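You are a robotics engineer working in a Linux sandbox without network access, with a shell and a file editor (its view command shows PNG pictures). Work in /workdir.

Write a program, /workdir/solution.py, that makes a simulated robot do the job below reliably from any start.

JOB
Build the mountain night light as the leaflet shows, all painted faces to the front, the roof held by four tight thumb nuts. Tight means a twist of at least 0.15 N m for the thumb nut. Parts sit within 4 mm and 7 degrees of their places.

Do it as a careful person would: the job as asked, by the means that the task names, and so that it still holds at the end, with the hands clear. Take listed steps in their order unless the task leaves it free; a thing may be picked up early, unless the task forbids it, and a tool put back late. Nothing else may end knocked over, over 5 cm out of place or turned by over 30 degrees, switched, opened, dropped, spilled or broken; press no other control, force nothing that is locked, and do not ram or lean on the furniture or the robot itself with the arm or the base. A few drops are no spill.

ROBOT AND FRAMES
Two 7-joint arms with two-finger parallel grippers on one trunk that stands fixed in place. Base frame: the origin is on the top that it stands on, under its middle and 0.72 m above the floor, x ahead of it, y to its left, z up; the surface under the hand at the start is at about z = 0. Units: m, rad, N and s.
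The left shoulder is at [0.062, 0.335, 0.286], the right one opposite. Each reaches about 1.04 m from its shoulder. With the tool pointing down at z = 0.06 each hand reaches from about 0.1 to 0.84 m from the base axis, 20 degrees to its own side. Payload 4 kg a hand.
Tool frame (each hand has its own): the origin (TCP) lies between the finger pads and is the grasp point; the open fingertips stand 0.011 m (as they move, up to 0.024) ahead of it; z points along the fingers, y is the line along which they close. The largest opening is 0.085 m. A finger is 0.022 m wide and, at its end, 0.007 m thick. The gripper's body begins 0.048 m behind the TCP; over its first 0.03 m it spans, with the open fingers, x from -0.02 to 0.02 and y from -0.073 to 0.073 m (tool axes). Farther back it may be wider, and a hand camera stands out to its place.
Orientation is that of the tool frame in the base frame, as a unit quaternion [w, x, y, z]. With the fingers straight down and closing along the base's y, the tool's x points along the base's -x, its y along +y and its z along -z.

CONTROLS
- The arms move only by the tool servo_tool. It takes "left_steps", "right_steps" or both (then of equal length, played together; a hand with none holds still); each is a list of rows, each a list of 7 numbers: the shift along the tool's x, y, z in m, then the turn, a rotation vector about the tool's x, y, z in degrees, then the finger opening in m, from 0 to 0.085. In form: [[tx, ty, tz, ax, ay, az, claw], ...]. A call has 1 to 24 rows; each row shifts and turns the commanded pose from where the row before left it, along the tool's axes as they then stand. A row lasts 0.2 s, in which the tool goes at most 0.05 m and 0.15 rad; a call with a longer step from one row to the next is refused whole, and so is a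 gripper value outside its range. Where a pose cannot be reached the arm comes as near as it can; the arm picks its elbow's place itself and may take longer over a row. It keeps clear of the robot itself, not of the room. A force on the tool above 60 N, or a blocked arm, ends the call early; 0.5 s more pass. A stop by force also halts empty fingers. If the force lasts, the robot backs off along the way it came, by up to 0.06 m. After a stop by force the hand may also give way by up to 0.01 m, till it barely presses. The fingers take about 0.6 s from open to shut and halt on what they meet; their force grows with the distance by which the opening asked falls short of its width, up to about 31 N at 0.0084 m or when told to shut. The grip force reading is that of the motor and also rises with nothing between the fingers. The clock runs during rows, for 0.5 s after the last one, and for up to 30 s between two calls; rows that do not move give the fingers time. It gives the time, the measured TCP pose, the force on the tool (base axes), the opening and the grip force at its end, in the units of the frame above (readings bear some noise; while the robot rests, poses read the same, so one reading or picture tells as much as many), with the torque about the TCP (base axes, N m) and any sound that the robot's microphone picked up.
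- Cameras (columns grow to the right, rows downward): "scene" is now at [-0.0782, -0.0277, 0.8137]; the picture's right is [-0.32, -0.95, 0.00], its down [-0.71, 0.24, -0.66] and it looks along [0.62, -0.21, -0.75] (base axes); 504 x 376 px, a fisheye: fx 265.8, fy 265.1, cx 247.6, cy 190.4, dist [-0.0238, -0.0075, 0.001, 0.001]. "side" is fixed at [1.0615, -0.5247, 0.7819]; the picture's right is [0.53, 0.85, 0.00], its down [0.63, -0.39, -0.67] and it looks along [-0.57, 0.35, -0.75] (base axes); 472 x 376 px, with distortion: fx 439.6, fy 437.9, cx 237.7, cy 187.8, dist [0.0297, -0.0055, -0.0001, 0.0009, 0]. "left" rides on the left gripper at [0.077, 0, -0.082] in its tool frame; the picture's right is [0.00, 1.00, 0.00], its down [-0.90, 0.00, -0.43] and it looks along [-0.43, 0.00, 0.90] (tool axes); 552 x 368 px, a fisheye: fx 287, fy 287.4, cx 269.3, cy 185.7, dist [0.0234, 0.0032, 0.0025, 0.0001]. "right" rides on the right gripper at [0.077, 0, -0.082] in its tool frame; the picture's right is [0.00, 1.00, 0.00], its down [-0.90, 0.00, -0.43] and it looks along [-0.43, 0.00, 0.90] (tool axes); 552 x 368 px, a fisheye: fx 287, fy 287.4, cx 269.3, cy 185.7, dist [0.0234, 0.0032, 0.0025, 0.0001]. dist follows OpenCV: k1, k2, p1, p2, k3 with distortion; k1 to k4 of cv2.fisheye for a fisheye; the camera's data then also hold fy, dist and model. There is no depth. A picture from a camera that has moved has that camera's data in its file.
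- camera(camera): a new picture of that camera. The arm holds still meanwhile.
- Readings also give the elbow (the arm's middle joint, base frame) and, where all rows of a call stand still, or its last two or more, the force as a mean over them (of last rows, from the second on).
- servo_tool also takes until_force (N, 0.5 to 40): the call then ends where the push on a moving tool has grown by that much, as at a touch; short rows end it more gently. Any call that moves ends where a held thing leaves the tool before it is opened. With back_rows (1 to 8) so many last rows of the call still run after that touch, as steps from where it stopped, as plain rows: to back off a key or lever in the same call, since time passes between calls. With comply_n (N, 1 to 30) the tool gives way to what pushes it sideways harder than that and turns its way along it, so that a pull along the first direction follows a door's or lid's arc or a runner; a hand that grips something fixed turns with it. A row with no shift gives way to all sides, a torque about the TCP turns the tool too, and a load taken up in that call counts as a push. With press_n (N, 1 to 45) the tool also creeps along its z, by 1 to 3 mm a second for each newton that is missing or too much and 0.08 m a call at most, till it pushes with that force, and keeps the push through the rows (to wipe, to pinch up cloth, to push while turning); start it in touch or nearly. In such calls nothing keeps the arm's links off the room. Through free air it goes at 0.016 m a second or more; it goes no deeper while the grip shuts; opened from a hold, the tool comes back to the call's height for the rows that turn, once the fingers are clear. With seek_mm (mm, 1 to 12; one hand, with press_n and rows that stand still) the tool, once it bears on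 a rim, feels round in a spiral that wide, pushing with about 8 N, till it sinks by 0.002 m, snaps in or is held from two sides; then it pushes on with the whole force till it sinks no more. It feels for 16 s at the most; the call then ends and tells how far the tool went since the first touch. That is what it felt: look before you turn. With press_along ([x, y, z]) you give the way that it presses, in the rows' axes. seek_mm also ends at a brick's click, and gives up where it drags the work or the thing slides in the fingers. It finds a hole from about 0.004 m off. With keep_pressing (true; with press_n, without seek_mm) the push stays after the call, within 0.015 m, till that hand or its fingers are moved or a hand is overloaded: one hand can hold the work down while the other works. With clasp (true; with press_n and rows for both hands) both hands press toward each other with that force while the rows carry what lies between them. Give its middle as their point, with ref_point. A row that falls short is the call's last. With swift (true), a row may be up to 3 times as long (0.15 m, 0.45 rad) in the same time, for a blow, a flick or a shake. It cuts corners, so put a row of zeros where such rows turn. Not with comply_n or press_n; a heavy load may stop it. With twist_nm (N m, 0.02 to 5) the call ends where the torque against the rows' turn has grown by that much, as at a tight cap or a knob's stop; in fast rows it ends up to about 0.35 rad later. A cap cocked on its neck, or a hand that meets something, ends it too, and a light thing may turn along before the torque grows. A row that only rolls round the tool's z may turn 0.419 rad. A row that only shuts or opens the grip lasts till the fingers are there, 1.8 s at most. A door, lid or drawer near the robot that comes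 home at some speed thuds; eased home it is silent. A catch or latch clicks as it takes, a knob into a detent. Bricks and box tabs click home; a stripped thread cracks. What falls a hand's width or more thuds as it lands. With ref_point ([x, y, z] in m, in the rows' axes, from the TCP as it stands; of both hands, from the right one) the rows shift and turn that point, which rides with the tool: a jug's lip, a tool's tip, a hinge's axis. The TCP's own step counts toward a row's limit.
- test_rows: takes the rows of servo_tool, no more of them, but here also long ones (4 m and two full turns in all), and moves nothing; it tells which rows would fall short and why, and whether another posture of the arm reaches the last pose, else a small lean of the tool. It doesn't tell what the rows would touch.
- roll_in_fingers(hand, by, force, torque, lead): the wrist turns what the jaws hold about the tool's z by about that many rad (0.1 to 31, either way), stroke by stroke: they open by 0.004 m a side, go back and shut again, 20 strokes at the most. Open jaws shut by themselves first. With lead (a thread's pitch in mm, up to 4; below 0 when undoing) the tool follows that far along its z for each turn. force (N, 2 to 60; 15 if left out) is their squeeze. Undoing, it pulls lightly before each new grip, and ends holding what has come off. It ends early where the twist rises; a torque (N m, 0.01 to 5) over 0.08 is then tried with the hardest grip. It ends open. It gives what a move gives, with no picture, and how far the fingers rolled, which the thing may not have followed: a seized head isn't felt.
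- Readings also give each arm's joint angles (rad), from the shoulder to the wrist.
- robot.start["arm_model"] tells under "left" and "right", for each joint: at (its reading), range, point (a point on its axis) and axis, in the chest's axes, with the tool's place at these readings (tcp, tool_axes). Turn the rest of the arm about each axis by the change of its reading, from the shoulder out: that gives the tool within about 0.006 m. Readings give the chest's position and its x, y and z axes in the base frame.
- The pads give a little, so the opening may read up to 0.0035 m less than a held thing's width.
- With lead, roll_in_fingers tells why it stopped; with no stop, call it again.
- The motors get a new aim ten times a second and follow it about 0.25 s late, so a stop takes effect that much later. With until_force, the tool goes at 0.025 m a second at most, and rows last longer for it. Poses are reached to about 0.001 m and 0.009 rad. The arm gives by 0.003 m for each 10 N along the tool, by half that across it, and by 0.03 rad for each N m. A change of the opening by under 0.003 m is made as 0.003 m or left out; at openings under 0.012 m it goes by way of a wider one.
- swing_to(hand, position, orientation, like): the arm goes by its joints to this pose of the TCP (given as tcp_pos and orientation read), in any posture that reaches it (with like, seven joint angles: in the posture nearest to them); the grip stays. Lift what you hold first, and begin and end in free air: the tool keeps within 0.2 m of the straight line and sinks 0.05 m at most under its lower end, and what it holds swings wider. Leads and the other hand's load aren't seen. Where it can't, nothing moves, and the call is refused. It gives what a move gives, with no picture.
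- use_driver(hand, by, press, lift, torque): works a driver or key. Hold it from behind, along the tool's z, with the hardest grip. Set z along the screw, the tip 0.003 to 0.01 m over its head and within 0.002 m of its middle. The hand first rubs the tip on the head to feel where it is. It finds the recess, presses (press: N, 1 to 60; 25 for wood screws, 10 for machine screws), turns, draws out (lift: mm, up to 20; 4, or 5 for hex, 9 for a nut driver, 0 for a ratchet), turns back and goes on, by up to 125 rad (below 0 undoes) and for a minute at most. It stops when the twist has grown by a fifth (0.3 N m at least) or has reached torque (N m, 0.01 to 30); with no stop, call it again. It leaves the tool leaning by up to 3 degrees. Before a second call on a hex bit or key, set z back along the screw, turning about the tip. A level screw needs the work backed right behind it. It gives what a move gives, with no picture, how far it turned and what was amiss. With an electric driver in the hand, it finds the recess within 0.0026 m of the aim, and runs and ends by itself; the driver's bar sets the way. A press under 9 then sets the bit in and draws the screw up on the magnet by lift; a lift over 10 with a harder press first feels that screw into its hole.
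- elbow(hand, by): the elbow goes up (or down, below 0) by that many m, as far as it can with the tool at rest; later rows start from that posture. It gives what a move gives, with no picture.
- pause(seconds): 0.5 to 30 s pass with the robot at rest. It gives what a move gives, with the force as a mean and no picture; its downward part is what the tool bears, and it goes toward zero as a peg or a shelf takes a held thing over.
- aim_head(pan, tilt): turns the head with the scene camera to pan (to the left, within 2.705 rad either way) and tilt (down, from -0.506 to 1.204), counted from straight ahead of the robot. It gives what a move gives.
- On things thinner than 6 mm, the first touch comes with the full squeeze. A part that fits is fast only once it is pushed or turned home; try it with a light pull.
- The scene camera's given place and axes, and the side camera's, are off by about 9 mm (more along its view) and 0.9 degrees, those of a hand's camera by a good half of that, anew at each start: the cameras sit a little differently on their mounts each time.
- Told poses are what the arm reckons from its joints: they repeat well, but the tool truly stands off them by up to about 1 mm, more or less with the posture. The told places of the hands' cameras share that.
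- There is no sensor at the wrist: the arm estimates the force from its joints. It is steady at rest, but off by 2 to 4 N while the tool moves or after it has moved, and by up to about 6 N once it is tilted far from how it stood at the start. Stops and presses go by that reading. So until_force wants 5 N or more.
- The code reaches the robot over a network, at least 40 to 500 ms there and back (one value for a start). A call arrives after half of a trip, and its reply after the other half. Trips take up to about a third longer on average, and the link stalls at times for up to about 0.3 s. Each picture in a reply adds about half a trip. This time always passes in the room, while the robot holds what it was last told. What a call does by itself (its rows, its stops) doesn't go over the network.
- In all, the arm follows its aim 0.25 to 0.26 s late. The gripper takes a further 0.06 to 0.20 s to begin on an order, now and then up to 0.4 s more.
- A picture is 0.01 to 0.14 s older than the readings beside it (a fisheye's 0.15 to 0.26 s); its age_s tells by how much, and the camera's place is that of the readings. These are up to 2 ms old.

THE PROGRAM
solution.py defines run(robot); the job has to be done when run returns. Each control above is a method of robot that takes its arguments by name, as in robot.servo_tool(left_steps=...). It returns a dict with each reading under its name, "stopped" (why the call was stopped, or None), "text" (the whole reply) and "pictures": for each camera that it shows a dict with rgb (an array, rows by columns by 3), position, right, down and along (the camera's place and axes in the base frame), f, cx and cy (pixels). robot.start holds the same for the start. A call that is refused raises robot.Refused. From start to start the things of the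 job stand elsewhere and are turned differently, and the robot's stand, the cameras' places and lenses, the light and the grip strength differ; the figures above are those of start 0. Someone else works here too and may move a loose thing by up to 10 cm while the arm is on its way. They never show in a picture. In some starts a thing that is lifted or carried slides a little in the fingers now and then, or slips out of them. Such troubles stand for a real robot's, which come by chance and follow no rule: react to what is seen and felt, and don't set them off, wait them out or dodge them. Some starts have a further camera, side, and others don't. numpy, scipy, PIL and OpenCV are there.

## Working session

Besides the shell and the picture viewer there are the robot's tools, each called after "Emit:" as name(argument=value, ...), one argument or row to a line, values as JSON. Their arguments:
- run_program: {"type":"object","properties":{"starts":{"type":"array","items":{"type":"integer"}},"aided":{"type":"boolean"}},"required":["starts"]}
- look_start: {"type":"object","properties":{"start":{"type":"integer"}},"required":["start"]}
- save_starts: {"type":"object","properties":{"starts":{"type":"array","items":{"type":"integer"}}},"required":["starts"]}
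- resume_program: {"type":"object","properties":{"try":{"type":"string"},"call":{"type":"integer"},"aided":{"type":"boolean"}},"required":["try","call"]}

Start 0 reads:
t: 0.0
left_tcp_pos: [0.4519, 0.0801, 0.3055]
left_orientation: [0.0, 0.0, 1.0, -0.001]
left_wrist_force: [0.0, 0.0, 0.0]
left_torque: [0.0, 0.0, 0.0]
left_gripper_width: 0.0851
left_grasp_force: 0.0
left_joint angles: [0.344, 0.405, -0.337, 1.377, 0.131, 1.381, 2.461]
left_elbow: [0.2161, 0.2799, 0.6732]
right_tcp_pos: [0.4805, -0.378, 0.2762]
right_orientation: [0.0, 0.0, 1.0, 0.0]
right_wrist_force: [0.0, 0.0, 0.0]
right_torque: [0.0, 0.0, 0.0]
right_gripper_width: 0.0851
right_grasp_force: 0.0
right_joint angles: [0.648, 0.457, 1.143, 1.623, -0.426, 1.339, -2.585]
right_elbow: [0.2179, -0.222, 0.6611]
chest position: [-0.0001, -0.0001, 0.2857]
chest axes: [[1.0, 0.0002, 0.0], [-0.0002, 1.0, 0.0], [0.0, 0.0, 1.0]]
head pan, tilt: [-0.326, 0.853]
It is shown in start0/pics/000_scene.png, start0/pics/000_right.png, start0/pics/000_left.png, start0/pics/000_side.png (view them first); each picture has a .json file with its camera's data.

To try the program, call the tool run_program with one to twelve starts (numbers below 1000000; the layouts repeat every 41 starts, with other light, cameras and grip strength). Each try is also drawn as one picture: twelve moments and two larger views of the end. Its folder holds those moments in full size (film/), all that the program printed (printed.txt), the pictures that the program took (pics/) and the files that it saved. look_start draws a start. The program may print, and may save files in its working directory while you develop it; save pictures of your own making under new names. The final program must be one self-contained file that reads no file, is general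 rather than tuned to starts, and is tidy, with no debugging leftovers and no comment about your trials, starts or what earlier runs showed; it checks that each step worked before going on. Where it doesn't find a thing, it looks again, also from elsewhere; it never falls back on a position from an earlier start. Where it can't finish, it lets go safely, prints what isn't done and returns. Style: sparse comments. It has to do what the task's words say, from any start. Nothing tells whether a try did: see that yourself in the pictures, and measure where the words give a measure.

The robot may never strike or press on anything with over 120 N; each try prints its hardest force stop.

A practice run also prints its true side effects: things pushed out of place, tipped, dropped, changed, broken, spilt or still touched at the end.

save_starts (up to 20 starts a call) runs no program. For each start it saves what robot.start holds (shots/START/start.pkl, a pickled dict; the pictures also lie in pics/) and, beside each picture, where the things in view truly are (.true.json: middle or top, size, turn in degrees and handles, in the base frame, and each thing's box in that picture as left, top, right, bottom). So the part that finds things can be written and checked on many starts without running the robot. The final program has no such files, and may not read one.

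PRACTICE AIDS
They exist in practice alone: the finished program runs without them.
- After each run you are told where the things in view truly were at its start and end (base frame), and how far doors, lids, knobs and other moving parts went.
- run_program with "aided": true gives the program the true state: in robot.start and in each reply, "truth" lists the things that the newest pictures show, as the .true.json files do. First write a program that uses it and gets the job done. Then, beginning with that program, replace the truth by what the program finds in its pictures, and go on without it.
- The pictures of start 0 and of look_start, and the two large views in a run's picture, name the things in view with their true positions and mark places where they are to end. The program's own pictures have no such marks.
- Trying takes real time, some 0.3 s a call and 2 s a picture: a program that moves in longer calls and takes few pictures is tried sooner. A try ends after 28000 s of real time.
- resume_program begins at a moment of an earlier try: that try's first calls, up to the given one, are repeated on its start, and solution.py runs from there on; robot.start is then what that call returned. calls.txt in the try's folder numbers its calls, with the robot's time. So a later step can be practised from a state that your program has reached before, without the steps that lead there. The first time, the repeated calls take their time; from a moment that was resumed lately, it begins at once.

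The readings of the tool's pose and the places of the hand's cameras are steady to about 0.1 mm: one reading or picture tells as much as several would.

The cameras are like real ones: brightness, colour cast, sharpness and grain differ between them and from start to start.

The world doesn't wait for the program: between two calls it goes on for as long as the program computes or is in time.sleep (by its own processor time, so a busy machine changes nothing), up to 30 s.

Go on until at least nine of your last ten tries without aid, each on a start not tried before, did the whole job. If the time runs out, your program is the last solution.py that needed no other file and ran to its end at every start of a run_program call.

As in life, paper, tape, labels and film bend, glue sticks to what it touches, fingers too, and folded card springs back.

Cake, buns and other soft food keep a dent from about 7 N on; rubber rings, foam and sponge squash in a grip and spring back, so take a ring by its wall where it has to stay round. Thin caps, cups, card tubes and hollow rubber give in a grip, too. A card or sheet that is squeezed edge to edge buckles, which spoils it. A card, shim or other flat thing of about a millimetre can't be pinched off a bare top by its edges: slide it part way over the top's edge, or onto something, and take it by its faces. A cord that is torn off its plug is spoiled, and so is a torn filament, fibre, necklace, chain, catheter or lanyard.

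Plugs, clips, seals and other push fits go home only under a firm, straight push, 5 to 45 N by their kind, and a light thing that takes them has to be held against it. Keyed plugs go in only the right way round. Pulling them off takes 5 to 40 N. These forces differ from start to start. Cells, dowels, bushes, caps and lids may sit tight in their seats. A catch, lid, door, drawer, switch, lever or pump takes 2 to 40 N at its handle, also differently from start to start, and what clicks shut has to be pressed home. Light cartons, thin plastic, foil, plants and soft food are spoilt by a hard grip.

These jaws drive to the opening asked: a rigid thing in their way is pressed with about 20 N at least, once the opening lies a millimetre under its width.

```bash
cd /workdir; ls -laR . | head -50; cat start0/pics/*.json; nproc; free -g; python3 -c "import cv2, scipy, numpy; print(cv2.__version__, scipy.__version__, numpy.__version__)"; python3 --version
```

```text
.:
total 16
drwxr-xr-x  4 agent agent 4096 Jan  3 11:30 .
drwxr-xr-x 22 root  root  4096 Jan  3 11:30 ..
drwxr-xr-x  2 agent agent 4096 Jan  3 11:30 pics
drwxr-xr-x  3 agent agent 4096 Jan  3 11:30 start0

./pics:
total 8
drwxr-xr-x 2 agent agent 4096 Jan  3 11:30 .
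drwxr-xr-x 4 agent agent 4096 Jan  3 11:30 ..

./start0:
total 12
drwxr-xr-x 3 agent agent 4096 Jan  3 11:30 .
drwxr-xr-x 4 agent agent 4096 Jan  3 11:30 ..
drwxr-xr-x 2 agent agent 4096 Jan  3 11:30 pics

./start0/pics:
total 1332
drwxr-xr-x 2 agent agent   4096 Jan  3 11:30 .
drwxr-xr-x 3 agent agent   4096 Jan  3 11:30 ..
-rw-r--r-- 1 agent agent    271 Jan  1  1970 000_left.json
-rw-r--r-- 1 agent agent 344799 Jan  1  1970 000_left.png
-rw-r--r-- 1 agent agent    264 Jan  1  1970 000_right.json
-rw-r--r-- 1 agent agent 321413 Jan  1  1970 000_right.png
-rw-r--r-- 1 agent agent    275 Jan  1  1970 000_scene.json
-rw-r--r-- 1 agent agent 321650 Jan  1  1970 000_scene.png
-rw-r--r-- 1 agent agent    276 Jan  1  1970 000_side.json
-rw-r--r-- 1 agent agent 343083 Jan  1  1970 000_side.png
{"position": [0.3754, 0.0802, 0.3867], "right": [-0.0004, 1.0, -0.0015], "down": [0.9028, 0.001, 0.4302], "along": [0.4302, -0.0013, -0.9028], "f": 287.0, "cx": 269.3, "cy": 185.7, "fy": 287.4, "dist": [0.0234, 0.0032, 0.0025, 0.0001], "model": "fisheye", "age_s": 0.219}{"position": [0.4044, -0.3778, 0.357], "right": [0.0001, 1.0, 0.0], "down": [0.9026, -0.0001, 0.4304], "along": [0.4304, -0.0, -0.9026], "f": 287.0, "cx": 269.3, "cy": 185.7, "fy": 287.4, "dist": [0.0234, 0.0032, 0.0025, 0.0001], "model": "fisheye", "age_s": 0.21}{"position": [-0.0782, -0.0277, 0.8137], "right": [-0.3205, -0.9473, 0.0], "down": [-0.7141, 0.2416, -0.657], "along": [0.6224, -0.2105, -0.7539], "f": 265.8, "cx": 247.6, "cy": 190.4, "fy": 265.1, "dist": [-0.0238, -0.0075, 0.001, 0.001], "model": "fisheye", "age_s": 0.199}{"position": [1.0615, -0.5247, 0.7819], "right": [0.5255, 0.8508, 0.0], "down": [0.634, -0.3916, -0.6669], "along": [-0.5674, 0.3504, -0.7452], "f": 439.6, "cx": 237.7, "cy": 187.8, "fy": 437.9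, "dist": [0.0297, -0.0055, -0.0001, 0.0009, 0], "model": "radial", "age_s": 0.107}2
               total        used        free      shared  buff/cache   available
Mem:               3           0           3           0           0           3
Swap:              0           0           0
4.12.0 1.16.1 2.3.5
Python 3.13.15
```

View /workdir/start0/pics/000_scene.png

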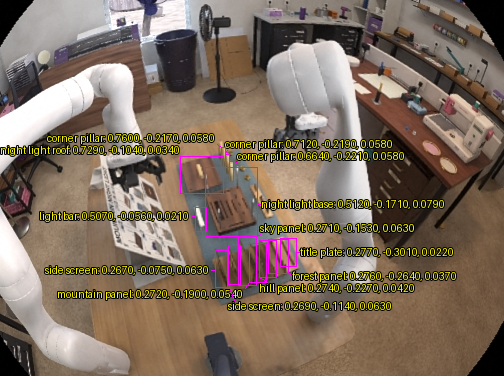

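View /workdir/start0/pics/000_right.png

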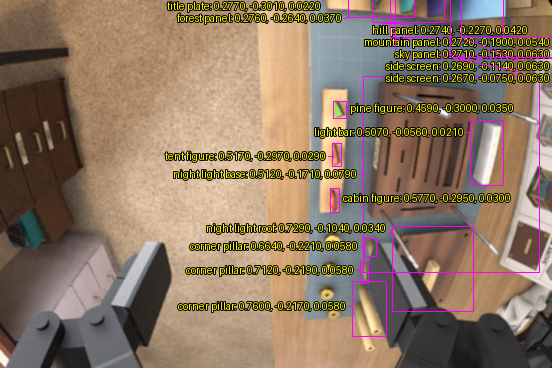

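View /workdir/start0/pics/000_left.png

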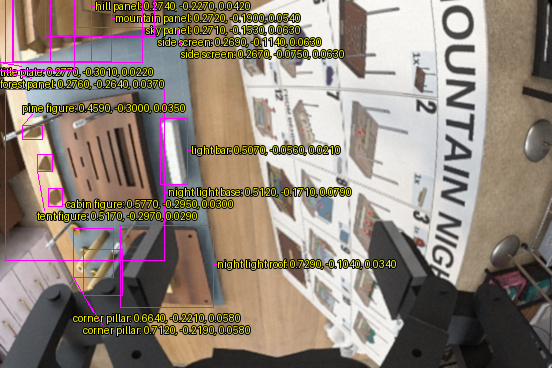

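View /workdir/start0/pics/000_side.png

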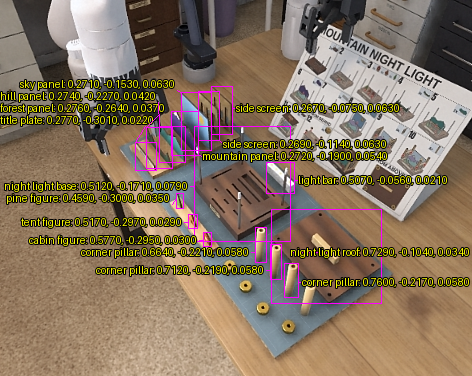

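Emit:
save_starts(
  starts=[0,1,2,3,4,5,6,7,8,9,10,11,12,13,14,15,16,17,18,19],
)

```text
shots/0: start.pkl, pics/000_scene.true.json, pics/000_right.true.json, pics/000_left.true.json, pics/000_side.true.json
shots/1: start.pkl, pics/000_scene.true.json, pics/000_right.true.json, pics/000_left.true.json, pics/000_side.true.json
shots/2: start.pkl, pics/000_scene.true.json, pics/000_right.true.json, pics/000_left.true.json, pics/000_side.true.json
shots/3: start.pkl, pics/000_scene.true.json, pics/000_right.true.json, pics/000_left.true.json, pics/000_side.true.json
shots/4: start.pkl, pics/000_scene.true.json, pics/000_right.true.json, pics/000_left.true.json, pics/000_side.true.json
shots/5: start.pkl, pics/000_scene.true.json, pics/000_right.true.json, pics/000_left.true.json, pics/000_side.true.json
shots/6: start.pkl, pics/000_scene.true.json, pics/000_right.true.json, pics/000_left.true.json, pics/000_side.true.json
shots/7: start.pkl, pics/000_scene.true.json, pics/000_right.true.json, pics/000_left.true.json, pics/000_side.true.json
shots/8: start.pkl, pics/000_scene.true.json, pics/000_right.true.json, pics/000_left.true.json, pics/000_side.true.json
shots/9: start.pkl, pics/000_scene.true.json, pics/000_right.true.json, pics/000_left.true.json, pics/000_side.true.json
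shots/10: start.pkl, pics/000_scene.true.json, pics/000_right.true.json, pics/000_left.true.json, pics/000_side.true.json
shots/11: start.pkl, pics/000_scene.true.json, pics/000_right.true.json, pics/000_left.true.json, pics/000_side.true.json
shots/12: start.pkl, pics/000_scene.true.json, pics/000_right.true.json, pics/000_left.true.json, pics/000_side.true.json
shots/13: start.pkl, pics/000_scene.true.json, pics/000_right.true.json, pics/000_left.true.json, pics/000_side.true.json
shots/14: start.pkl, pics/000_scene.true.json, pics/000_right.true.json, pics/000_left.true.json, pics/000_side.true.json
shots/15: start.pkl, pics/000_scene.true.json, pics/000_right.true.json, pics/000_left.true.json, pics/000_side.true.json
shots/16: start.pkl, pics/000_scene.true.json, pics/000_right.true.json, pics/000_left.true.json, pics/000_side.true.json
shots/17: start.pkl, pics/000_scene.true.json, pics/000_right.true.json, pics/000_left.true.json, pics/000_side.true.json
shots/18: start.pkl, pics/000_scene.true.json, pics/000_right.true.json, pics/000_left.true.json, pics/000_side.true.json
shots/19: start.pkl, pics/000_scene.true.json, pics/000_right.true.json, pics/000_left.true.json, pics/000_side.true.json
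```

```bash
cd /workdir; ls -la shots/0 shots/0/pics; for f in shots/0/pics/*.true.json; do echo $f; cat $f; echo; done; python3 -c "
import pickle
d=pickle.load(open('shots/0/start.pkl','rb'))
for k,v in d.items():
    if k=='pictures':
        for c,p in v.items(): print(c,{a:(b if a!='rgb' else b.shape) for a,b in p.items()})
    else: print(k,':',v)
"
```

```text
shots/0:
total 2284
drwxr-xr-x  3 agent agent    4096 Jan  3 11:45 .
drwxr-xr-x 22 agent agent    4096 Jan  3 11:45 ..
drwxr-xr-x  2 agent agent    4096 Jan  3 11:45 pics
-rw-r--r--  1 agent agent 2325312 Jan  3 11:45 start.pkl

shots/0/pics:
total 1260
drwxr-xr-x 2 agent agent   4096 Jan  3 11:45 .
drwxr-xr-x 3 agent agent   4096 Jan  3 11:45 ..
-rw-r--r-- 1 agent agent    271 Jan  1  1970 000_left.json
-rw-r--r-- 1 agent agent 321442 Jan  1  1970 000_left.png
-rw-r--r-- 1 agent agent   2711 Jan  1  1970 000_left.true.json
-rw-r--r-- 1 agent agent    264 Jan  1  1970 000_right.json
-rw-r--r-- 1 agent agent 292907 Jan  1  1970 000_right.png
-rw-r--r-- 1 agent agent   2764 Jan  1  1970 000_right.true.json
-rw-r--r-- 1 agent agent    275 Jan  1  1970 000_scene.json
-rw-r--r-- 1 agent agent 304993 Jan  1  1970 000_scene.png
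-rw-r--r-- 1 agent agent   2680 Jan  1  1970 000_scene.true.json
-rw-r--r-- 1 agent agent    276 Jan  1  1970 000_side.json
-rw-r--r-- 1 agent agent 321604 Jan  1  1970 000_side.png
-rw-r--r-- 1 agent agent   2764 Jan  1  1970 000_side.true.json
shots/0/pics/000_left.true.json
{"time_s": 0.0, "things": [{"name": "night light base", "centre": [0.512, -0.171, 0.079], "size": [0.18, 0.14, 0.142], "yaw": 3.0, "tilt": 0, "foot_top_z": [0.008, 0.15], "box": [5, 89, 164, 260]}, {"name": "title plate", "centre": [0.277, -0.301, 0.022], "size": [0.1, 0.004, 0.028], "yaw": 3.0, "tilt": 0, "foot_top_z": [0.009, 0.036], "box": [-7, -26, 50, 62]}, {"name": "tent figure", "centre": [0.517, -0.297, 0.029], "size": [0.028, 0.004, 0.041], "yaw": 3.0, "tilt": 0, "foot_top_z": [0.009, 0.05], "box": [37, 154, 52, 171]}, {"name": "pine figure", "centre": [0.459, -0.3, 0.035], "size": [0.018, 0.004, 0.054], "yaw": 3.0, "tilt": 0, "foot_top_z": [0.009, 0.062], "box": [22, 125, 42, 139]}, {"name": "cabin figure", "centre": [0.577, -0.295, 0.03], "size": [0.024, 0.004, 0.042], "yaw": 3.0, "tilt": 0, "foot_top_z": [0.009, 0.051], "box": [48, 188, 62, 206]}, {"name": "forest panel", "centre": [0.276, -0.264, 0.037], "size": [0.128, 0.004, 0.057], "yaw": 3.0, "tilt": 0, "foot_top_z": [0.009, 0.066], "box": [-11, -46, 74, 70]}, {"name": "hill panel", "centre": [0.274, -0.227, 0.042], "size": [0.128, 0.004, 0.068], "yaw": 3.0, "tilt": 0, "foot_top_z": [0.009, 0.076], "box": [13, -53, 91, 62]}, {"name": "mountain panel", "centre": [0.272, -0.19, 0.054], "size": [0.128, 0.004, 0.092], "yaw": 3.0, "tilt": 0, "foot_top_z": [0.009, 0.1], "box": [12, -63, 111, 61]}, {"name": "sky panel", "centre": [0.271, -0.153, 0.063], "size": [0.128, 0.004, 0.11], "yaw": 3.0, "tilt": 0, "foot_top_z": [0.009, 0.118], "box":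 [5, -100, 142, 62]}, {"name": "side screen", "centre": [0.269, -0.114, 0.063], "size": [0.09, 0.004, 0.11], "yaw": 3.0, "tilt": 0, "foot_top_z": [0.009, 0.118], "box": [45, -88, 154, 36]}, {"name": "side screen", "centre": [0.267, -0.075, 0.063], "size": [0.09, 0.004, 0.11], "yaw": 3.0, "tilt": 0, "foot_top_z": [0.009, 0.118], "box": [77, -94, 177, 27]}, {"name": "light bar", "centre": [0.507, -0.056, 0.021], "size": [0.09, 0.015, 0.026], "yaw": 3.0, "tilt": 0, "foot_top_z": [0.008, 0.034], "box": [160, 118, 187, 184]}, {"name": "night light roof", "centre": [0.729, -0.104, 0.034], "size": [0.18, 0.14, 0.027], "yaw": 3.0, "tilt": 0, "foot_top_z": [0.02, 0.047], "box": [120, 225, 213, 307]}, {"name": "corner pillar", "centre": [0.664, -0.221, 0.058], "size": [0.016, 0.016, 0.1], "yaw": 3.0, "tilt": 0, "foot_top_z": [0.008, 0.108], "box": [73, 228, 113, 277]}, {"name": "corner pillar", "centre": [0.712, -0.219, 0.058], "size": [0.016, 0.016, 0.1], "yaw": 3.0, "tilt": 0, "foot_top_z": [0.008, 0.108], "box": [83, 249, 122, 295]}, {"name": "corner pillar", "centre": [0.76, -0.217, 0.058], "size": [0.016, 0.016, 0.1], "yaw": 3.0, "tilt": 0, "foot_top_z": [0.008, 0.108]}]}
shots/0/pics/000_right.true.json
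{"time_s": 0.0, "things": [{"name": "night light base", "centre": [0.512, -0.171, 0.079], "size": [0.18, 0.14, 0.142], "yaw": 3.0, "tilt": 0, "foot_top_z": [0.008, 0.15], "box": [363, 76, 539, 272]}, {"name": "title plate", "centre": [0.277, -0.301, 0.022], "size": [0.1, 0.004, 0.028], "yaw": 3.0, "tilt": 0, "foot_top_z": [0.009, 0.036], "box": [327, -90, 357, -2]}, {"name": "tent figure", "centre": [0.517, -0.297, 0.029], "size": [0.028, 0.004, 0.041], "yaw": 3.0, "tilt": 0, "foot_top_z": [0.009, 0.05], "box": [332, 143, 341, 166]}, {"name": "pine figure", "centre": [0.459, -0.3, 0.035], "size": [0.018, 0.004, 0.054], "yaw": 3.0, "tilt": 0, "foot_top_z": [0.009, 0.062], "box": [333, 101, 346, 118]}, {"name": "cabin figure", "centre": [0.577, -0.295, 0.03], "size": [0.024, 0.004, 0.042], "yaw": 3.0, "tilt": 0, "foot_top_z": [0.009, 0.051], "box": [330, 188, 339, 212]}, {"name": "forest panel", "centre": [0.276, -0.264, 0.037], "size": [0.128, 0.004, 0.057], "yaw": 3.0, "tilt": 0, "foot_top_z": [0.009, 0.066], "box": [348, -103, 414, 17]}, {"name": "hill panel", "centre": [0.274, -0.227, 0.042], "size": [0.128, 0.004, 0.068], "yaw": 3.0, "tilt": 0, "foot_top_z": [0.009, 0.076], "box": [372, -99, 444, 22]}, {"name": "mountain panel", "centre": [0.272, -0.19, 0.054], "size": [0.128, 0.004, 0.092], "yaw": 3.0, "tilt": 0, "foot_top_z": [0.009, 0.1], "box": [390, -106, 503, 37]}, {"name": "sky panel", "centre": [0.271, -0.153, 0.063], "size": [0.128, 0.004, 0.11], "yaw": 3.0, "tilt": 0, "foot_top_z": [0.009, 0.118], "box": [395, -138, 564, 58]}, {"name": "side screen", "centre": [0.269, -0.114, 0.063], "size": [0.09, 0.004, 0.11], "yaw": 3.0, "tilt": 0, "foot_top_z": [0.009, 0.118], "box": [461, -103, 573, 37]}, {"name": "side screen", "centre": [0.267, -0.075, 0.063], "size":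 [0.09, 0.004, 0.11], "yaw": 3.0, "tilt": 0, "foot_top_z": [0.009, 0.118], "box": [450, -107, 593, 57]}, {"name": "light bar", "centre": [0.507, -0.056, 0.021], "size": [0.09, 0.015, 0.026], "yaw": 3.0, "tilt": 0, "foot_top_z": [0.008, 0.034], "box": [470, 120, 503, 185]}, {"name": "night light roof", "centre": [0.729, -0.104, 0.034], "size": [0.18, 0.14, 0.027], "yaw": 3.0, "tilt": 0, "foot_top_z": [0.02, 0.047], "box": [392, 226, 473, 311]}, {"name": "corner pillar", "centre": [0.664, -0.221, 0.058], "size": [0.016, 0.016, 0.1], "yaw": 3.0, "tilt": 0, "foot_top_z": [0.008, 0.108], "box": [364, 238, 376, 256]}, {"name": "corner pillar", "centre": [0.712, -0.219, 0.058], "size": [0.016, 0.016, 0.1], "yaw": 3.0, "tilt": 0, "foot_top_z": [0.008, 0.108], "box": [360, 262, 368, 283]}, {"name": "corner pillar", "centre": [0.76, -0.217, 0.058], "size": [0.016, 0.016, 0.1], "yaw": 3.0, "tilt": 0, "foot_top_z": [0.008, 0.108], "box": [352, 281, 386, 336]}]}
shots/0/pics/000_scene.true.json
{"time_s": 0.0, "things": [{"name": "night light base", "centre": [0.512, -0.171, 0.079], "size": [0.18, 0.14, 0.142], "yaw": 3.0, "tilt": 0, "foot_top_z": [0.008, 0.15], "box": [205, 167, 257, 236]}, {"name": "title plate", "centre": [0.277, -0.301, 0.022], "size": [0.1, 0.004, 0.028], "yaw": 3.0, "tilt": 0, "foot_top_z": [0.009, 0.036], "box": [280, 238, 296, 266]}, {"name": "tent figure", "centre": [0.517, -0.297, 0.029], "size": [0.028, 0.004, 0.041], "yaw": 3.0, "tilt": 0, "foot_top_z": [0.009, 0.05]}, {"name": "pine figure", "centre": [0.459, -0.3, 0.035], "size": [0.018, 0.004, 0.054], "yaw": 3.0, "tilt": 0, "foot_top_z": [0.009, 0.062]}, {"name": "cabin figure", "centre": [0.577, -0.295, 0.03], "size": [0.024, 0.004, 0.042], "yaw": 3.0, "tilt": 0, "foot_top_z": [0.009, 0.051]}, {"name":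 "forest panel", "centre": [0.276, -0.264, 0.037], "size": [0.128, 0.004, 0.057], "yaw": 3.0, "tilt": 0, "foot_top_z": [0.009, 0.066], "box": [268, 239, 288, 273]}, {"name": "hill panel", "centre": [0.274, -0.227, 0.042], "size": [0.128, 0.004, 0.068], "yaw": 3.0, "tilt": 0, "foot_top_z": [0.009, 0.076], "box": [259, 240, 276, 277]}, {"name": "mountain panel", "centre": [0.272, -0.19, 0.054], "size": [0.128, 0.004, 0.092], "yaw": 3.0, "tilt": 0, "foot_top_z": [0.009, 0.1], "box": [249, 243, 266, 282]}, {"name": "sky panel", "centre": [0.271, -0.153, 0.063], "size": [0.128, 0.004, 0.11], "yaw": 3.0, "tilt": 0, "foot_top_z": [0.009, 0.118], "box": [238, 236, 256, 285]}, {"name": "side screen", "centre": [0.269, -0.114, 0.063], "size": [0.09, 0.004, 0.11], "yaw": 3.0, "tilt": 0, "foot_top_z": [0.009, 0.118], "box": [228, 245, 240, 284]}, {"name": "side screen", "centre": [0.267, -0.075, 0.063], "size": [0.09, 0.004, 0.11], "yaw": 3.0, "tilt": 0, "foot_top_z": [0.009, 0.118], "box": [215, 250, 227, 287]}, {"name": "light bar", "centre": [0.507, -0.056, 0.021], "size": [0.09, 0.015, 0.026], "yaw": 3.0, "tilt": 0, "foot_top_z": [0.008, 0.034], "box": [195, 207, 206, 231]}, {"name": "night light roof", "centre": [0.729, -0.104, 0.034], "size": [0.18, 0.14, 0.027], "yaw": 3.0, "tilt": 0, "foot_top_z": [0.02, 0.047], "box": [180, 156, 223, 193]}, {"name": "corner pillar", "centre": [0.664, -0.221, 0.058], "size": [0.016, 0.016, 0.1], "yaw": 3.0, "tilt": 0, "foot_top_z": [0.008, 0.108], "box": [229, 161, 233, 181]}, {"name": "corner pillar", "centre": [0.712, -0.219, 0.058], "size": [0.016, 0.016, 0.1], "yaw": 3.0, "tilt": 0, "foot_top_z": [0.008, 0.108], "box": [225, 154, 229, 175]}, {"name": "corner pillar", "centre": [0.76, -0.217, 0.058], "size": [0.016, 0.016, 0.1], "yaw": 3.0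, "tilt": 0, "foot_top_z": [0.008, 0.108], "box": [221, 147, 225, 167]}]}
shots/0/pics/000_side.true.json
{"time_s": 0.0, "things": [{"name": "night light base", "centre": [0.512, -0.171, 0.079], "size": [0.18, 0.14, 0.142], "yaw": 3.0, "tilt": 0, "foot_top_z": [0.008, 0.15], "box": [194, 126, 290, 241]}, {"name": "title plate", "centre": [0.277, -0.301, 0.022], "size": [0.1, 0.004, 0.028], "yaw": 3.0, "tilt": 0, "foot_top_z": [0.009, 0.036], "box": [135, 142, 156, 170]}, {"name": "tent figure", "centre": [0.517, -0.297, 0.029], "size": [0.028, 0.004, 0.041], "yaw": 3.0, "tilt": 0, "foot_top_z": [0.009, 0.05], "box": [188, 214, 197, 228]}, {"name": "pine figure", "centre": [0.459, -0.3, 0.035], "size": [0.018, 0.004, 0.054], "yaw": 3.0, "tilt": 0, "foot_top_z": [0.009, 0.062], "box": [176, 193, 183, 208]}, {"name": "cabin figure", "centre": [0.577, -0.295, 0.03], "size": [0.024, 0.004, 0.042], "yaw": 3.0, "tilt": 0, "foot_top_z": [0.009, 0.051], "box": [203, 232, 211, 246]}, {"name": "forest panel", "centre": [0.276, -0.264, 0.037], "size": [0.128, 0.004, 0.057], "yaw": 3.0, "tilt": 0, "foot_top_z": [0.009, 0.066], "box": [146, 127, 172, 168]}, {"name": "hill panel", "centre": [0.274, -0.227, 0.042], "size": [0.128, 0.004, 0.068], "yaw": 3.0, "tilt": 0, "foot_top_z": [0.009, 0.076], "box": [159, 126, 185, 162]}, {"name": "mountain panel", "centre": [0.272, -0.19, 0.054], "size": [0.128, 0.004, 0.092], "yaw": 3.0, "tilt": 0, "foot_top_z": [0.009, 0.1], "box": [171, 111, 198, 155]}, {"name": "sky panel", "centre": [0.271, -0.153, 0.063], "size": [0.128, 0.004, 0.11], "yaw": 3.0, "tilt": 0, "foot_top_z": [0.009, 0.118], "box": [181, 92, 211, 150]}, {"name": "side screen", "centre": [0.269, -0.114, 0.063], "size": [0.09, 0.004, 0.11], "yaw": 3.0, "tilt": 0, "foot_top_z": [0.009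, 0.118], "box": [198, 91, 219, 140]}, {"name": "side screen", "centre": [0.267, -0.075, 0.063], "size": [0.09, 0.004, 0.11], "yaw": 3.0, "tilt": 0, "foot_top_z": [0.009, 0.118], "box": [211, 86, 232, 134]}, {"name": "light bar", "centre": [0.507, -0.056, 0.021], "size": [0.09, 0.015, 0.026], "yaw": 3.0, "tilt": 0, "foot_top_z": [0.008, 0.034], "box": [266, 162, 294, 193]}, {"name": "night light roof", "centre": [0.729, -0.104, 0.034], "size": [0.18, 0.14, 0.027], "yaw": 3.0, "tilt": 0, "foot_top_z": [0.02, 0.047], "box": [271, 209, 381, 303]}, {"name": "corner pillar", "centre": [0.664, -0.221, 0.058], "size": [0.016, 0.016, 0.1], "yaw": 3.0, "tilt": 0, "foot_top_z": [0.008, 0.108], "box": [255, 227, 266, 262]}, {"name": "corner pillar", "centre": [0.712, -0.219, 0.058], "size": [0.016, 0.016, 0.1], "yaw": 3.0, "tilt": 0, "foot_top_z": [0.008, 0.108], "box": [270, 244, 281, 279]}, {"name": "corner pillar", "centre": [0.76, -0.217, 0.058], "size": [0.016, 0.016, 0.1], "yaw": 3.0, "tilt": 0, "foot_top_z": [0.008, 0.108], "box": [284, 263, 298, 297]}]}
stopped : None
text : t: 0.0
left_tcp_pos: [0.4519, 0.0801, 0.3055]
left_orientation: [0.0, 0.0, 1.0, -0.001]
left_wrist_force: [0.0, 0.0, 0.0]
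left_torque: [0.0, 0.0, 0.0]
left_gripper_width: 0.0851
left_grasp_force: 0.0
left_joint angles: [0.344, 0.405, -0.337, 1.377, 0.131, 1.381, 2.461]
left_elbow: [0.2161, 0.2799, 0.6732]
right_tcp_pos: [0.4805, -0.378, 0.2762]
right_orientation: [0.0, 0.0, 1.0, 0.0]
right_wrist_force: [0.0, 0.0, 0.0]
right_torque: [0.0, 0.0, 0.0]
right_gripper_width: 0.0851
right_grasp_force: 0.0
right_joint angles: [0.648, 0.457, 1.143, 1.623, -0.426, 1.339, -2.585]
right_elbow: [0.2179, -0.222, 0.6611]
chest position: [-0.0001, -0.0001, 0.2857]
chest axes: [[1.0, 0.0002, 0.0], [-0.0002, 1.0, 0.0], [0.0, 0.0, 1.0]]
head pan, tilt: [-0.326, 0.853]
t : 0.0
left_tcp_pos : [0.4519, 0.0801, 0.3055]
left_orientation : [0.0, 0.0, 1.0, -0.001]
left_wrist_force : [0.0, 0.0, 0.0]
left_torque : [0.0, 0.0, 0.0]
left_gripper_width : 0.0851
left_grasp_force : 0.0
left_joint angles : [0.344, 0.405, -0.337, 1.377, 0.131, 1.381, 2.461]
left_elbow : [0.2161, 0.2799, 0.6732]
right_tcp_pos : [0.4805, -0.378, 0.2762]
right_orientation : [0.0, 0.0, 1.0, 0.0]
right_wrist_force : [0.0, 0.0, 0.0]
right_torque : [0.0, 0.0, 0.0]
right_gripper_width : 0.0851
right_grasp_force : 0.0
right_joint angles : [0.648, 0.457, 1.143, 1.623, -0.426, 1.339, -2.585]
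right_elbow : [0.2179, -0.222, 0.6611]
chest position : [-0.0001, -0.0001, 0.2857]
chest axes : [[1.0, 0.0002, 0.0], [-0.0002, 1.0, 0.0], [0.0, 0.0, 1.0]]
head pan, tilt : [-0.326, 0.853]
scene {'position': array([-0.0782, -0.0277,  0.8137]), 'right': array([-0.3205, -0.9473,  0.    ]), 'down': array([-0.7141,  0.2416, -0.657 ]), 'along': array([ 0.6224, -0.2105, -0.7539]), 'f': 265.8, 'cx': 247.6, 'cy': 190.4, 'fy': 265.1, 'dist': array([-0.0238, -0.0075,  0.001 ,  0.001 ]), 'model': 'fisheye', 'age_s': 0.199, 'rgb': (376, 504, 3)}
right {'position': array([ 0.4044, -0.3778,  0.357 ]), 'right': array([1.e-04, 1.e+00, 0.e+00]), 'down': array([ 9.026e-01, -1.000e-04,  4.304e-01]), 'along': array([ 0.4304, -0.    , -0.9026]), 'f': 287.0, 'cx': 269.3, 'cy': 185.7, 'fy': 287.4, 'dist': array([0.0234, 0.0032, 0.0025, 0.0001]), 'model': 'fisheye', 'age_s': 0.21, 'rgb': (368, 552, 3)}
left {'position': array([0.3754, 0.0802, 0.3867]), 'right': array([-4.0e-04,  1.0e+00, -1.5e-03]), 'down': array([0.9028, 0.001 , 0.4302]), 'along': array([ 0.4302, -0.0013, -0.9028]), 'f': 287.0, 'cx': 269.3, 'cy': 185.7, 'fy': 287.4, 'dist': array([0.0234, 0.0032, 0.0025, 0.0001]), 'model': 'fisheye', 'age_s': 0.219, 'rgb': (368, 552, 3)}
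side {'position': array([ 1.0615, -0.5247,  0.7819]), 'right': array([0.5255, 0.8508, 0.    ]), 'down': array([ 0.634 , -0.3916, -0.6669]), 'along': array([-0.5674,  0.3504, -0.7452]), 'f': 439.6, 'cx': 237.7, 'cy': 187.8, 'fy': 437.9, 'dist': array([ 0.0297, -0.0055, -0.0001,  0.0009,  0.    ]), 'model': 'radial', 'age_s': 0.107, 'rgb': (376, 472, 3)}
arm_model : {'left': {'at': [0.34331, 0.40544, -0.33755, 1.37654, 0.1316, 1.38125, 2.46091], 'range': [[-3.05433, 3.05433], [-2.19911, 2.19911], [-3.05433, 3.05433], [0.03491, 2.53073], [-3.05433, 3.05433], [-2.04204, 2.04204], [-3.05433, 3.05433]], 'point': [[0.06, 0.33, -0.1283], [0.0618, 0.3351, 0.0], [0.1421, 0.3131, 0.1934], [0.2164, 0.2802, 0.3875], [0.3716, 0.1464, 0.3492], [0.4524, 0.0808, 0.3293], [0.4522, 0.0803, 0.1619]], 'axis': [[0.0, 0.0, -1.0], [0.3366, 0.9416, 0.0], [0.3714, -0.1328, 0.9189], [0.6042, 0.786, -0.1306], [0.7634, -0.618, -0.1878], [0.629, 0.7774, -0.0018], [-0.0007, -0.0017, -1.0]], 'slides': [False, False, False, False, False, False, False], 'tcp': [0.4521, 0.0801, 0.0198], 'tool_axes': [[-1.0, -0.0005, 0.0007], [-0.0005, 1.0, -0.0017], [-0.0007, -0.0017, -1.0]]}, 'right': {'at': [0.64752, 0.45815, 1.14337, 1.62298, -0.42621, 1.33902, -2.58413], 'range': [[-3.05433, 3.05433], [-2.19911, 2.19911], [-3.05433, 3.05433], [0.03491, 2.53073], [-3.05433, 3.05433], [-2.04204, 2.04204], [-3.05433, 3.05433]], 'point': [[0.06, -0.33, -0.1283], [0.0632, -0.3343, 0.0], [0.1413, -0.2832, 0.1887], [0.2181, -0.2219, 0.3748], [0.3928, -0.3239, 0.3244], [0.4803, -0.3783, 0.3], [0.4804, -0.3782, 0.1326]], 'axis': [[0.0, 0.0, 1.0], [-0.6032, 0.7976, 0.0], [-0.3528, -0.2668, -0.8969], [0.401, 0.8229, -0.4025], [-0.8259, 0.5149, 0.2298], [0.529, 0.8486, -0.0002], [0.0001, 0.0001, 1.0]], 'slides': [False, False, False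, False, False, False, False], 'tcp': [0.4804, -0.3782, -0.0095], 'tool_axes': [[-1.0, 0.0, 0.0001], [0.0, 1.0, -0.0001], [-0.0001, -0.0001, -1.0]]}}
```

Emit:
save_starts(
  starts=[20,21,22,23,24,25,26,27,28,29,30,31,32,33,34,35,36,37,38,39],
)

```text
shots/20: start.pkl, pics/000_scene.true.json, pics/000_right.true.json, pics/000_left.true.json, pics/000_side.true.json
shots/21: start.pkl, pics/000_scene.true.json, pics/000_right.true.json, pics/000_left.true.json, pics/000_side.true.json
shots/22: start.pkl, pics/000_scene.true.json, pics/000_right.true.json, pics/000_left.true.json, pics/000_side.true.json
shots/23: start.pkl, pics/000_scene.true.json, pics/000_right.true.json, pics/000_left.true.json, pics/000_side.true.json
start 24: the simulator could not run this start; take another
shots/25: start.pkl, pics/000_scene.true.json, pics/000_right.true.json, pics/000_left.true.json, pics/000_side.true.json
shots/26: start.pkl, pics/000_scene.true.json, pics/000_right.true.json, pics/000_left.true.json, pics/000_side.true.json
shots/27: start.pkl, pics/000_scene.true.json, pics/000_right.true.json, pics/000_left.true.json, pics/000_side.true.json
shots/28: start.pkl, pics/000_scene.true.json, pics/000_right.true.json, pics/000_left.true.json, pics/000_side.true.json
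shots/29: start.pkl, pics/000_scene.true.json, pics/000_right.true.json, pics/000_left.true.json, pics/000_side.true.json
start 30: the simulator could not run this start; take another
shots/31: start.pkl, pics/000_scene.true.json, pics/000_right.true.json, pics/000_left.true.json, pics/000_side.true.json
shots/32: start.pkl, pics/000_scene.true.json, pics/000_right.true.json, pics/000_left.true.json, pics/000_side.true.json
shots/33: start.pkl, pics/000_scene.true.json, pics/000_right.true.json, pics/000_left.true.json, pics/000_side.true.json
shots/34: start.pkl, pics/000_scene.true.json, pics/000_right.true.json, pics/000_left.true.json, pics/000_side.true.json
shots/35: start.pkl, pics/000_scene.true.json, pics/000_right.true.json, pics/000_left.true.json, pics/000_side.true.json
shots/36: start.pkl, pics/000_scene.true.json, pics/000_right.true.json, pics/000_left.true.json, pics/000_side.true.json
shots/37: start.pkl, pics/000_scene.true.json, pics/000_right.true.json, pics/000_left.true.json, pics/000_side.true.json
shots/38: start.pkl, pics/000_scene.true.json, pics/000_right.true.json, pics/000_left.true.json, pics/000_side.true.json
shots/39: start.pkl, pics/000_scene.true.json, pics/000_right.true.json, pics/000_left.true.json, pics/000_side.true.json
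```

```bash
cd /workdir; mkdir -p tools view; cat > tools/up.py <<'E'
import sys
from PIL import Image
# up.py src dst scale [l t r b]
im=Image.open(sys.argv[1]); s=float(sys.argv[3])
if len(sys.argv)>4: im=im.crop(tuple(map(int,sys.argv[4:8])))
im.resize((int(im.width*s),int(im.height*s)),Image.LANCZOS).save(sys.argv[2])
E
python3 tools/up.py shots/0/pics/000_side.png view/a.png 4 110 20 472 376
python3 tools/up.py shots/0/pics/000_right.png view/b.png 4 280 0 552 368
python3 - <<'E'
import json,glob,pickle,os
for s in range(40):
    if not os.path.exists(f'shots/{s}'): continue
    try: d=pickle.load(open(f'shots/{s}/start.pkl','rb'))
    except Exception as e: print(s,e); continue
    T={}
    for f in glob.glob(f'shots/{s}/pics/*.true.json'):
        for t in json.load(open(f))['things']:
            T.setdefault(t['name'],set()).add((tuple(t['centre']),t['yaw']))
    print(s,list(d['pictures']),d['left_tcp_pos'],d['right_tcp_pos'],d['chest position'],T.get('night light base'),T.get('night light roof'),T.get('light bar'))
E
```

```text
0 ['scene', 'right', 'left', 'side'] [0.4519, 0.0801, 0.3055] [0.4805, -0.378, 0.2762] [-0.0001, -0.0001, 0.2857] {((0.512, -0.171, 0.079), 3.0)} {((0.729, -0.104, 0.034), 3.0)} {((0.507, -0.056, 0.021), 3.0)}
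1 ['scene', 'right', 'left', 'side'] [0.5392, 0.0644, 0.298] [0.4571, -0.4291, 0.3466] [0.0, 0.0, 0.2859] {((0.511, -0.171, 0.079), 3.0)} {((0.728, -0.104, 0.034), 3.0)} {((0.506, -0.056, 0.021), 3.0)}
2 ['scene', 'right', 'left', 'side'] [0.5239, 0.2962, 0.2544] [0.4149, -0.1982, 0.33] [0.0, 0.0001, 0.2858] {((0.448, -0.028, 0.079), 41.0)} {((0.577, 0.159, 0.034), 41.0)} {((0.372, 0.059, 0.021), 41.0)}
3 ['scene', 'right', 'left', 'side'] [0.4796, 0.2558, 0.3144] [0.4434, -0.1216, 0.2971] [-0.0001, 0.0, 0.2856] {((0.495, 0.005, 0.079), 40.0)} {((0.626, 0.19, 0.034), 40.0)} {((0.42, 0.093, 0.021), 40.0)}
4 ['scene', 'right', 'left', 'side'] [0.5404, 0.0534, 0.2999] [0.525, -0.3935, 0.3054] [0.0001, 0.0, 0.2857] {((0.469, -0.137, 0.079), 3.0)} {((0.685, -0.067, 0.034), 3.0)} {((0.462, -0.022, 0.021), 3.0)}
5 ['scene', 'right', 'left', 'side'] [0.4599, 0.0147, 0.364] [0.4413, -0.3756, 0.2919] [0.0, -0.0001, 0.2857] {((0.522, -0.201, 0.079), -2.0)} {((0.744, -0.151, 0.034), -2.0)} {((0.526, -0.086, 0.021), -2.0)}
6 ['scene', 'right', 'left', 'side'] [0.4657, 0.2806, 0.2543] [0.4342, -0.151, 0.2947] [-0.0, 0.0, 0.2857] {((0.488, 0.003, 0.079), 46.0)} {((0.601, 0.2, 0.034), 46.0)} {((0.406, 0.084, 0.021), 46.0)}
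7 ['scene', 'right', 'left', 'side'] [0.4625, 0.2844, 0.2764] [0.4293, -0.1633, 0.3242] [-0.0, 0.0, 0.2858] {((0.492, 0.023, 0.079), 51.0)} {((0.586, 0.23, 0.034), 51.0)} {((0.403, 0.095, 0.021), 51.0)}
8 ['scene', 'right', 'left', 'side'] [0.3909, 0.2413, 0.3398] [0.499, -0.3355, 0.2443] [0.0001, 0.0001, 0.2858] {((0.477, 0.042, 0.079), 50.0)} {((0.575, 0.247, 0.034), 50.0)} {((0.389, 0.116, 0.021), 50.0)}
9 ['scene', 'right', 'left', 'side'] [0.5377, 0.0779, 0.2898] [0.4489, -0.3074, 0.2698] [0.0001, 0.0002, 0.286] {((0.497, -0.136, 0.079), 6.0)} {((0.71, -0.057, 0.034), 6.0)} {((0.485, -0.021, 0.021), 6.0)}
10 ['scene', 'right', 'left', 'side'] [0.4569, 0.0549, 0.3639] [0.5037, -0.4031, 0.317] [-0.0, 0.0, 0.2859] {((0.527, -0.16, 0.079), 5.0)} {((0.741, -0.083, 0.034), 5.0)} {((0.517, -0.045, 0.021), 5.0)}
11 ['scene', 'right', 'left', 'side'] [0.4598, 0.2893, 0.3195] [0.499, -0.3355, 0.2443] [-0.0, -0.0, 0.2857] {((0.452, -0.011, 0.079), 46.0)} {((0.564, 0.187, 0.034), 46.0)} {((0.369, 0.07, 0.021), 46.0)}
12 ['scene', 'right', 'left', 'side'] [0.4995, 0.2136, 0.2998] [0.4993, -0.3356, 0.2996] [0.0001, 0.0, 0.2858] {((0.45, -0.012, 0.079), 46.0)} {((0.562, 0.185, 0.034), 46.0)} {((0.367, 0.068, 0.021), 46.0)}
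13 ['scene', 'right', 'left', 'side'] [0.4795, 0.2572, 0.3294] [0.4366, -0.1436, 0.269] [-0.0001, 0.0001, 0.2857] {((0.477, 0.003, 0.079), 46.0)} {((0.587, 0.202, 0.034), 46.0)} {((0.394, 0.082, 0.021), 46.0)}
14 ['scene', 'right', 'left', 'side'] [0.4598, -0.0095, 0.3639] [0.4669, -0.5192, 0.2691] [-0.0001, -0.0, 0.2859] {((0.477, -0.21, 0.079), -1.0)} {((0.698, -0.157, 0.034), -1.0)} {((0.479, -0.095, 0.021), -1.0)}
15 ['scene', 'right', 'left', 'side'] [0.4578, 0.0416, 0.3637] [0.461, -0.3649, 0.3146] [-0.0, 0.0001, 0.286] {((0.472, -0.136, 0.079), 5.0)} {((0.686, -0.059, 0.034), 5.0)} {((0.462, -0.022, 0.021), 5.0)}
16 ['scene', 'right', 'left', 'side'] [0.369, 0.0732, 0.3372] [0.4885, -0.4394, 0.3091] [-0.0001, -0.0, 0.2859] {((0.479, -0.129, 0.079), 5.0)} {((0.693, -0.052, 0.034), 5.0)} {((0.468, -0.015, 0.021), 5.0)}
17 ['scene', 'right', 'left', 'side'] [0.4274, 0.1694, 0.3167] [0.4324, -0.1561, 0.3263] [0.0, 0.0, 0.2857] {((0.443, -0.051, 0.079), 39.0)} {((0.579, 0.131, 0.034), 39.0)} {((0.371, 0.039, 0.021), 39.0)}
18 ['scene', 'right', 'left', 'side'] [0.4571, 0.051, 0.3645] [0.4453, -0.4123, 0.3605] [0.0, -0.0001, 0.2858] {((0.469, -0.158, 0.079), 0.0)} {((0.688, -0.101, 0.034), 0.0)} {((0.468, -0.043, 0.021), 0.0)}
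19 ['scene', 'right', 'left', 'side'] [0.4594, -0.0035, 0.364] [0.4184, -0.4671, 0.265] [-0.0001, 0.0002, 0.2858] {((0.449, -0.168, 0.079), 2.0)} {((0.667, -0.104, 0.034), 2.0)} {((0.445, -0.053, 0.021), 2.0)}
20 ['scene', 'right', 'left', 'side'] [0.5425, 0.0133, 0.2785] [0.4709, -0.3953, 0.3353] [-0.0, 0.0001, 0.2859] {((0.533, -0.212, 0.079), -5.0)} {((0.757, -0.173, 0.034), -5.0)} {((0.543, -0.098, 0.021), -5.0)}
21 ['scene', 'right', 'left', 'side'] [0.4597, 0.0084, 0.3596] [0.4558, -0.4298, 0.3351] [-0.0, 0.0001, 0.2858] {((0.458, -0.16, 0.079), 6.0)} {((0.671, -0.08, 0.034), 6.0)} {((0.446, -0.045, 0.021), 6.0)}
22 ['scene', 'right', 'left', 'side'] [0.4787, 0.2577, 0.2676] [0.4327, -0.1561, 0.2944] [-0.0, -0.0002, 0.2859] {((0.445, 0.013, 0.079), 39.0)} {((0.579, 0.196, 0.034), 39.0)} {((0.372, 0.102, 0.021), 39.0)}
23 ['scene', 'right', 'left', 'side'] [0.4581, -0.0367, 0.3637] [0.5277, -0.4632, 0.3035] [0.0001, 0.0001, 0.2859] {((0.477, -0.2, 0.079), 0.0)} {((0.697, -0.141, 0.034), 0.0)} {((0.477, -0.085, 0.021), 0.0)}
25 ['scene', 'right', 'left', 'side'] [0.4159, 0.1957, 0.3556] [0.4201, -0.1871, 0.2673] [-0.0, 0.0, 0.2858] {((0.449, -0.032, 0.079), 42.0)} {((0.575, 0.157, 0.034), 42.0)} {((0.372, 0.054, 0.021), 42.0)}
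26 ['scene', 'right', 'left', 'side'] [0.4598, 0.0042, 0.3638] [0.4904, -0.4533, 0.3165] [-0.0001, 0.0001, 0.2857] {((0.484, -0.206, 0.079), -1.0)} {((0.704, -0.153, 0.034), -1.0)} {((0.485, -0.091, 0.021), -1.0)}
27 ['scene', 'right', 'left', 'side'] [0.4111, 0.2062, 0.3575] [0.4428, -0.1239, 0.2857] [-0.0001, 0.0002, 0.2859] {((0.489, 0.009, 0.079), 48.0)} {((0.595, 0.21, 0.034), 48.0)} {((0.404, 0.087, 0.021), 48.0)}
28 ['scene', 'right', 'left', 'side'] [0.4584, 0.029, 0.3644] [0.4556, -0.4272, 0.3506] [0.0, 0.0001, 0.2858] {((0.485, -0.18, 0.079), 2.0)} {((0.703, -0.115, 0.034), 2.0)} {((0.481, -0.065, 0.021), 2.0)}
29 ['scene', 'right', 'left', 'side'] [0.4358, 0.1474, 0.2966] [0.4203, -0.1861, 0.3179] [-0.0, -0.0, 0.286] {((0.446, -0.041, 0.079), 39.0)} {((0.582, 0.141, 0.034), 39.0)} {((0.374, 0.048, 0.021), 39.0)}
31 ['scene', 'right', 'left', 'side'] [0.4643, 0.2829, 0.2868] [0.4996, -0.3358, 0.2443] [-0.0002, -0.0001, 0.2858] {((0.444, -0.003, 0.079), 40.0)} {((0.577, 0.181, 0.034), 40.0)} {((0.37, 0.086, 0.021), 40.0)}
32 ['scene', 'right', 'left', 'side'] [0.417, 0.1929, 0.3378] [0.4318, -0.1582, 0.3368] [-0.0, 0.0001, 0.2856] {((0.471, -0.003, 0.079), 43.0)} {((0.592, 0.19, 0.034), 43.0)} {((0.392, 0.081, 0.021), 43.0)}
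33 ['scene', 'right', 'left', 'side'] [0.4183, 0.1906, 0.3312] [0.4413, -0.128, 0.3001] [-0.0002, 0.0001, 0.2857] {((0.459, 0.014, 0.079), 40.0)} {((0.59, 0.201, 0.034), 40.0)} {((0.385, 0.102, 0.021), 40.0)}
34 ['scene', 'right', 'left', 'side'] [0.424, 0.1784, 0.3611] [0.4278, -0.169, 0.301] [-0.0, -0.0001, 0.2859] {((0.463, -0.031, 0.079), 43.0)} {((0.586, 0.161, 0.034), 43.0)} {((0.385, 0.054, 0.021), 43.0)}
35 ['scene', 'right', 'left', 'side'] [0.5001, 0.2134, 0.3065] [0.424, -0.1781, 0.3491] [-0.0001, -0.0001, 0.2859] {((0.451, -0.036, 0.079), 41.0)} {((0.58, 0.15, 0.034), 41.0)} {((0.376, 0.051, 0.021), 41.0)}
36 ['scene', 'right', 'left', 'side'] [0.409, 0.21, 0.3438] [0.4178, -0.1914, 0.3523] [-0.0001, 0.0002, 0.2857] {((0.481, -0.002, 0.079), 39.0)} {((0.617, 0.181, 0.034), 39.0)} {((0.409, 0.088, 0.021), 39.0)}
37 ['scene', 'right', 'left', 'side'] [0.4847, 0.2461, 0.3312] [0.499, -0.3354, 0.2442] [-0.0002, -0.0002, 0.2858] {((0.448, 0.035, 0.079), 44.0)} {((0.567, 0.228, 0.034), 44.0)} {((0.369, 0.118, 0.021), 44.0)}
38 ['scene', 'right', 'left', 'side'] [0.4221, 0.1823, 0.3046] [0.4991, -0.3359, 0.2445] [-0.0001, -0.0, 0.2857] {((0.459, 0.008, 0.079), 46.0)} {((0.572, 0.205, 0.034), 46.0)} {((0.377, 0.088, 0.021), 46.0)}
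39 ['scene', 'right', 'left', 'side'] [0.4559, 0.0602, 0.3642] [0.4866, -0.3956, 0.2952] [0.0002, 0.0001, 0.2858] {((0.536, -0.191, 0.079), -2.0)} {((0.757, -0.142, 0.034), -2.0)} {((0.54, -0.076, 0.021), -2.0)}
```

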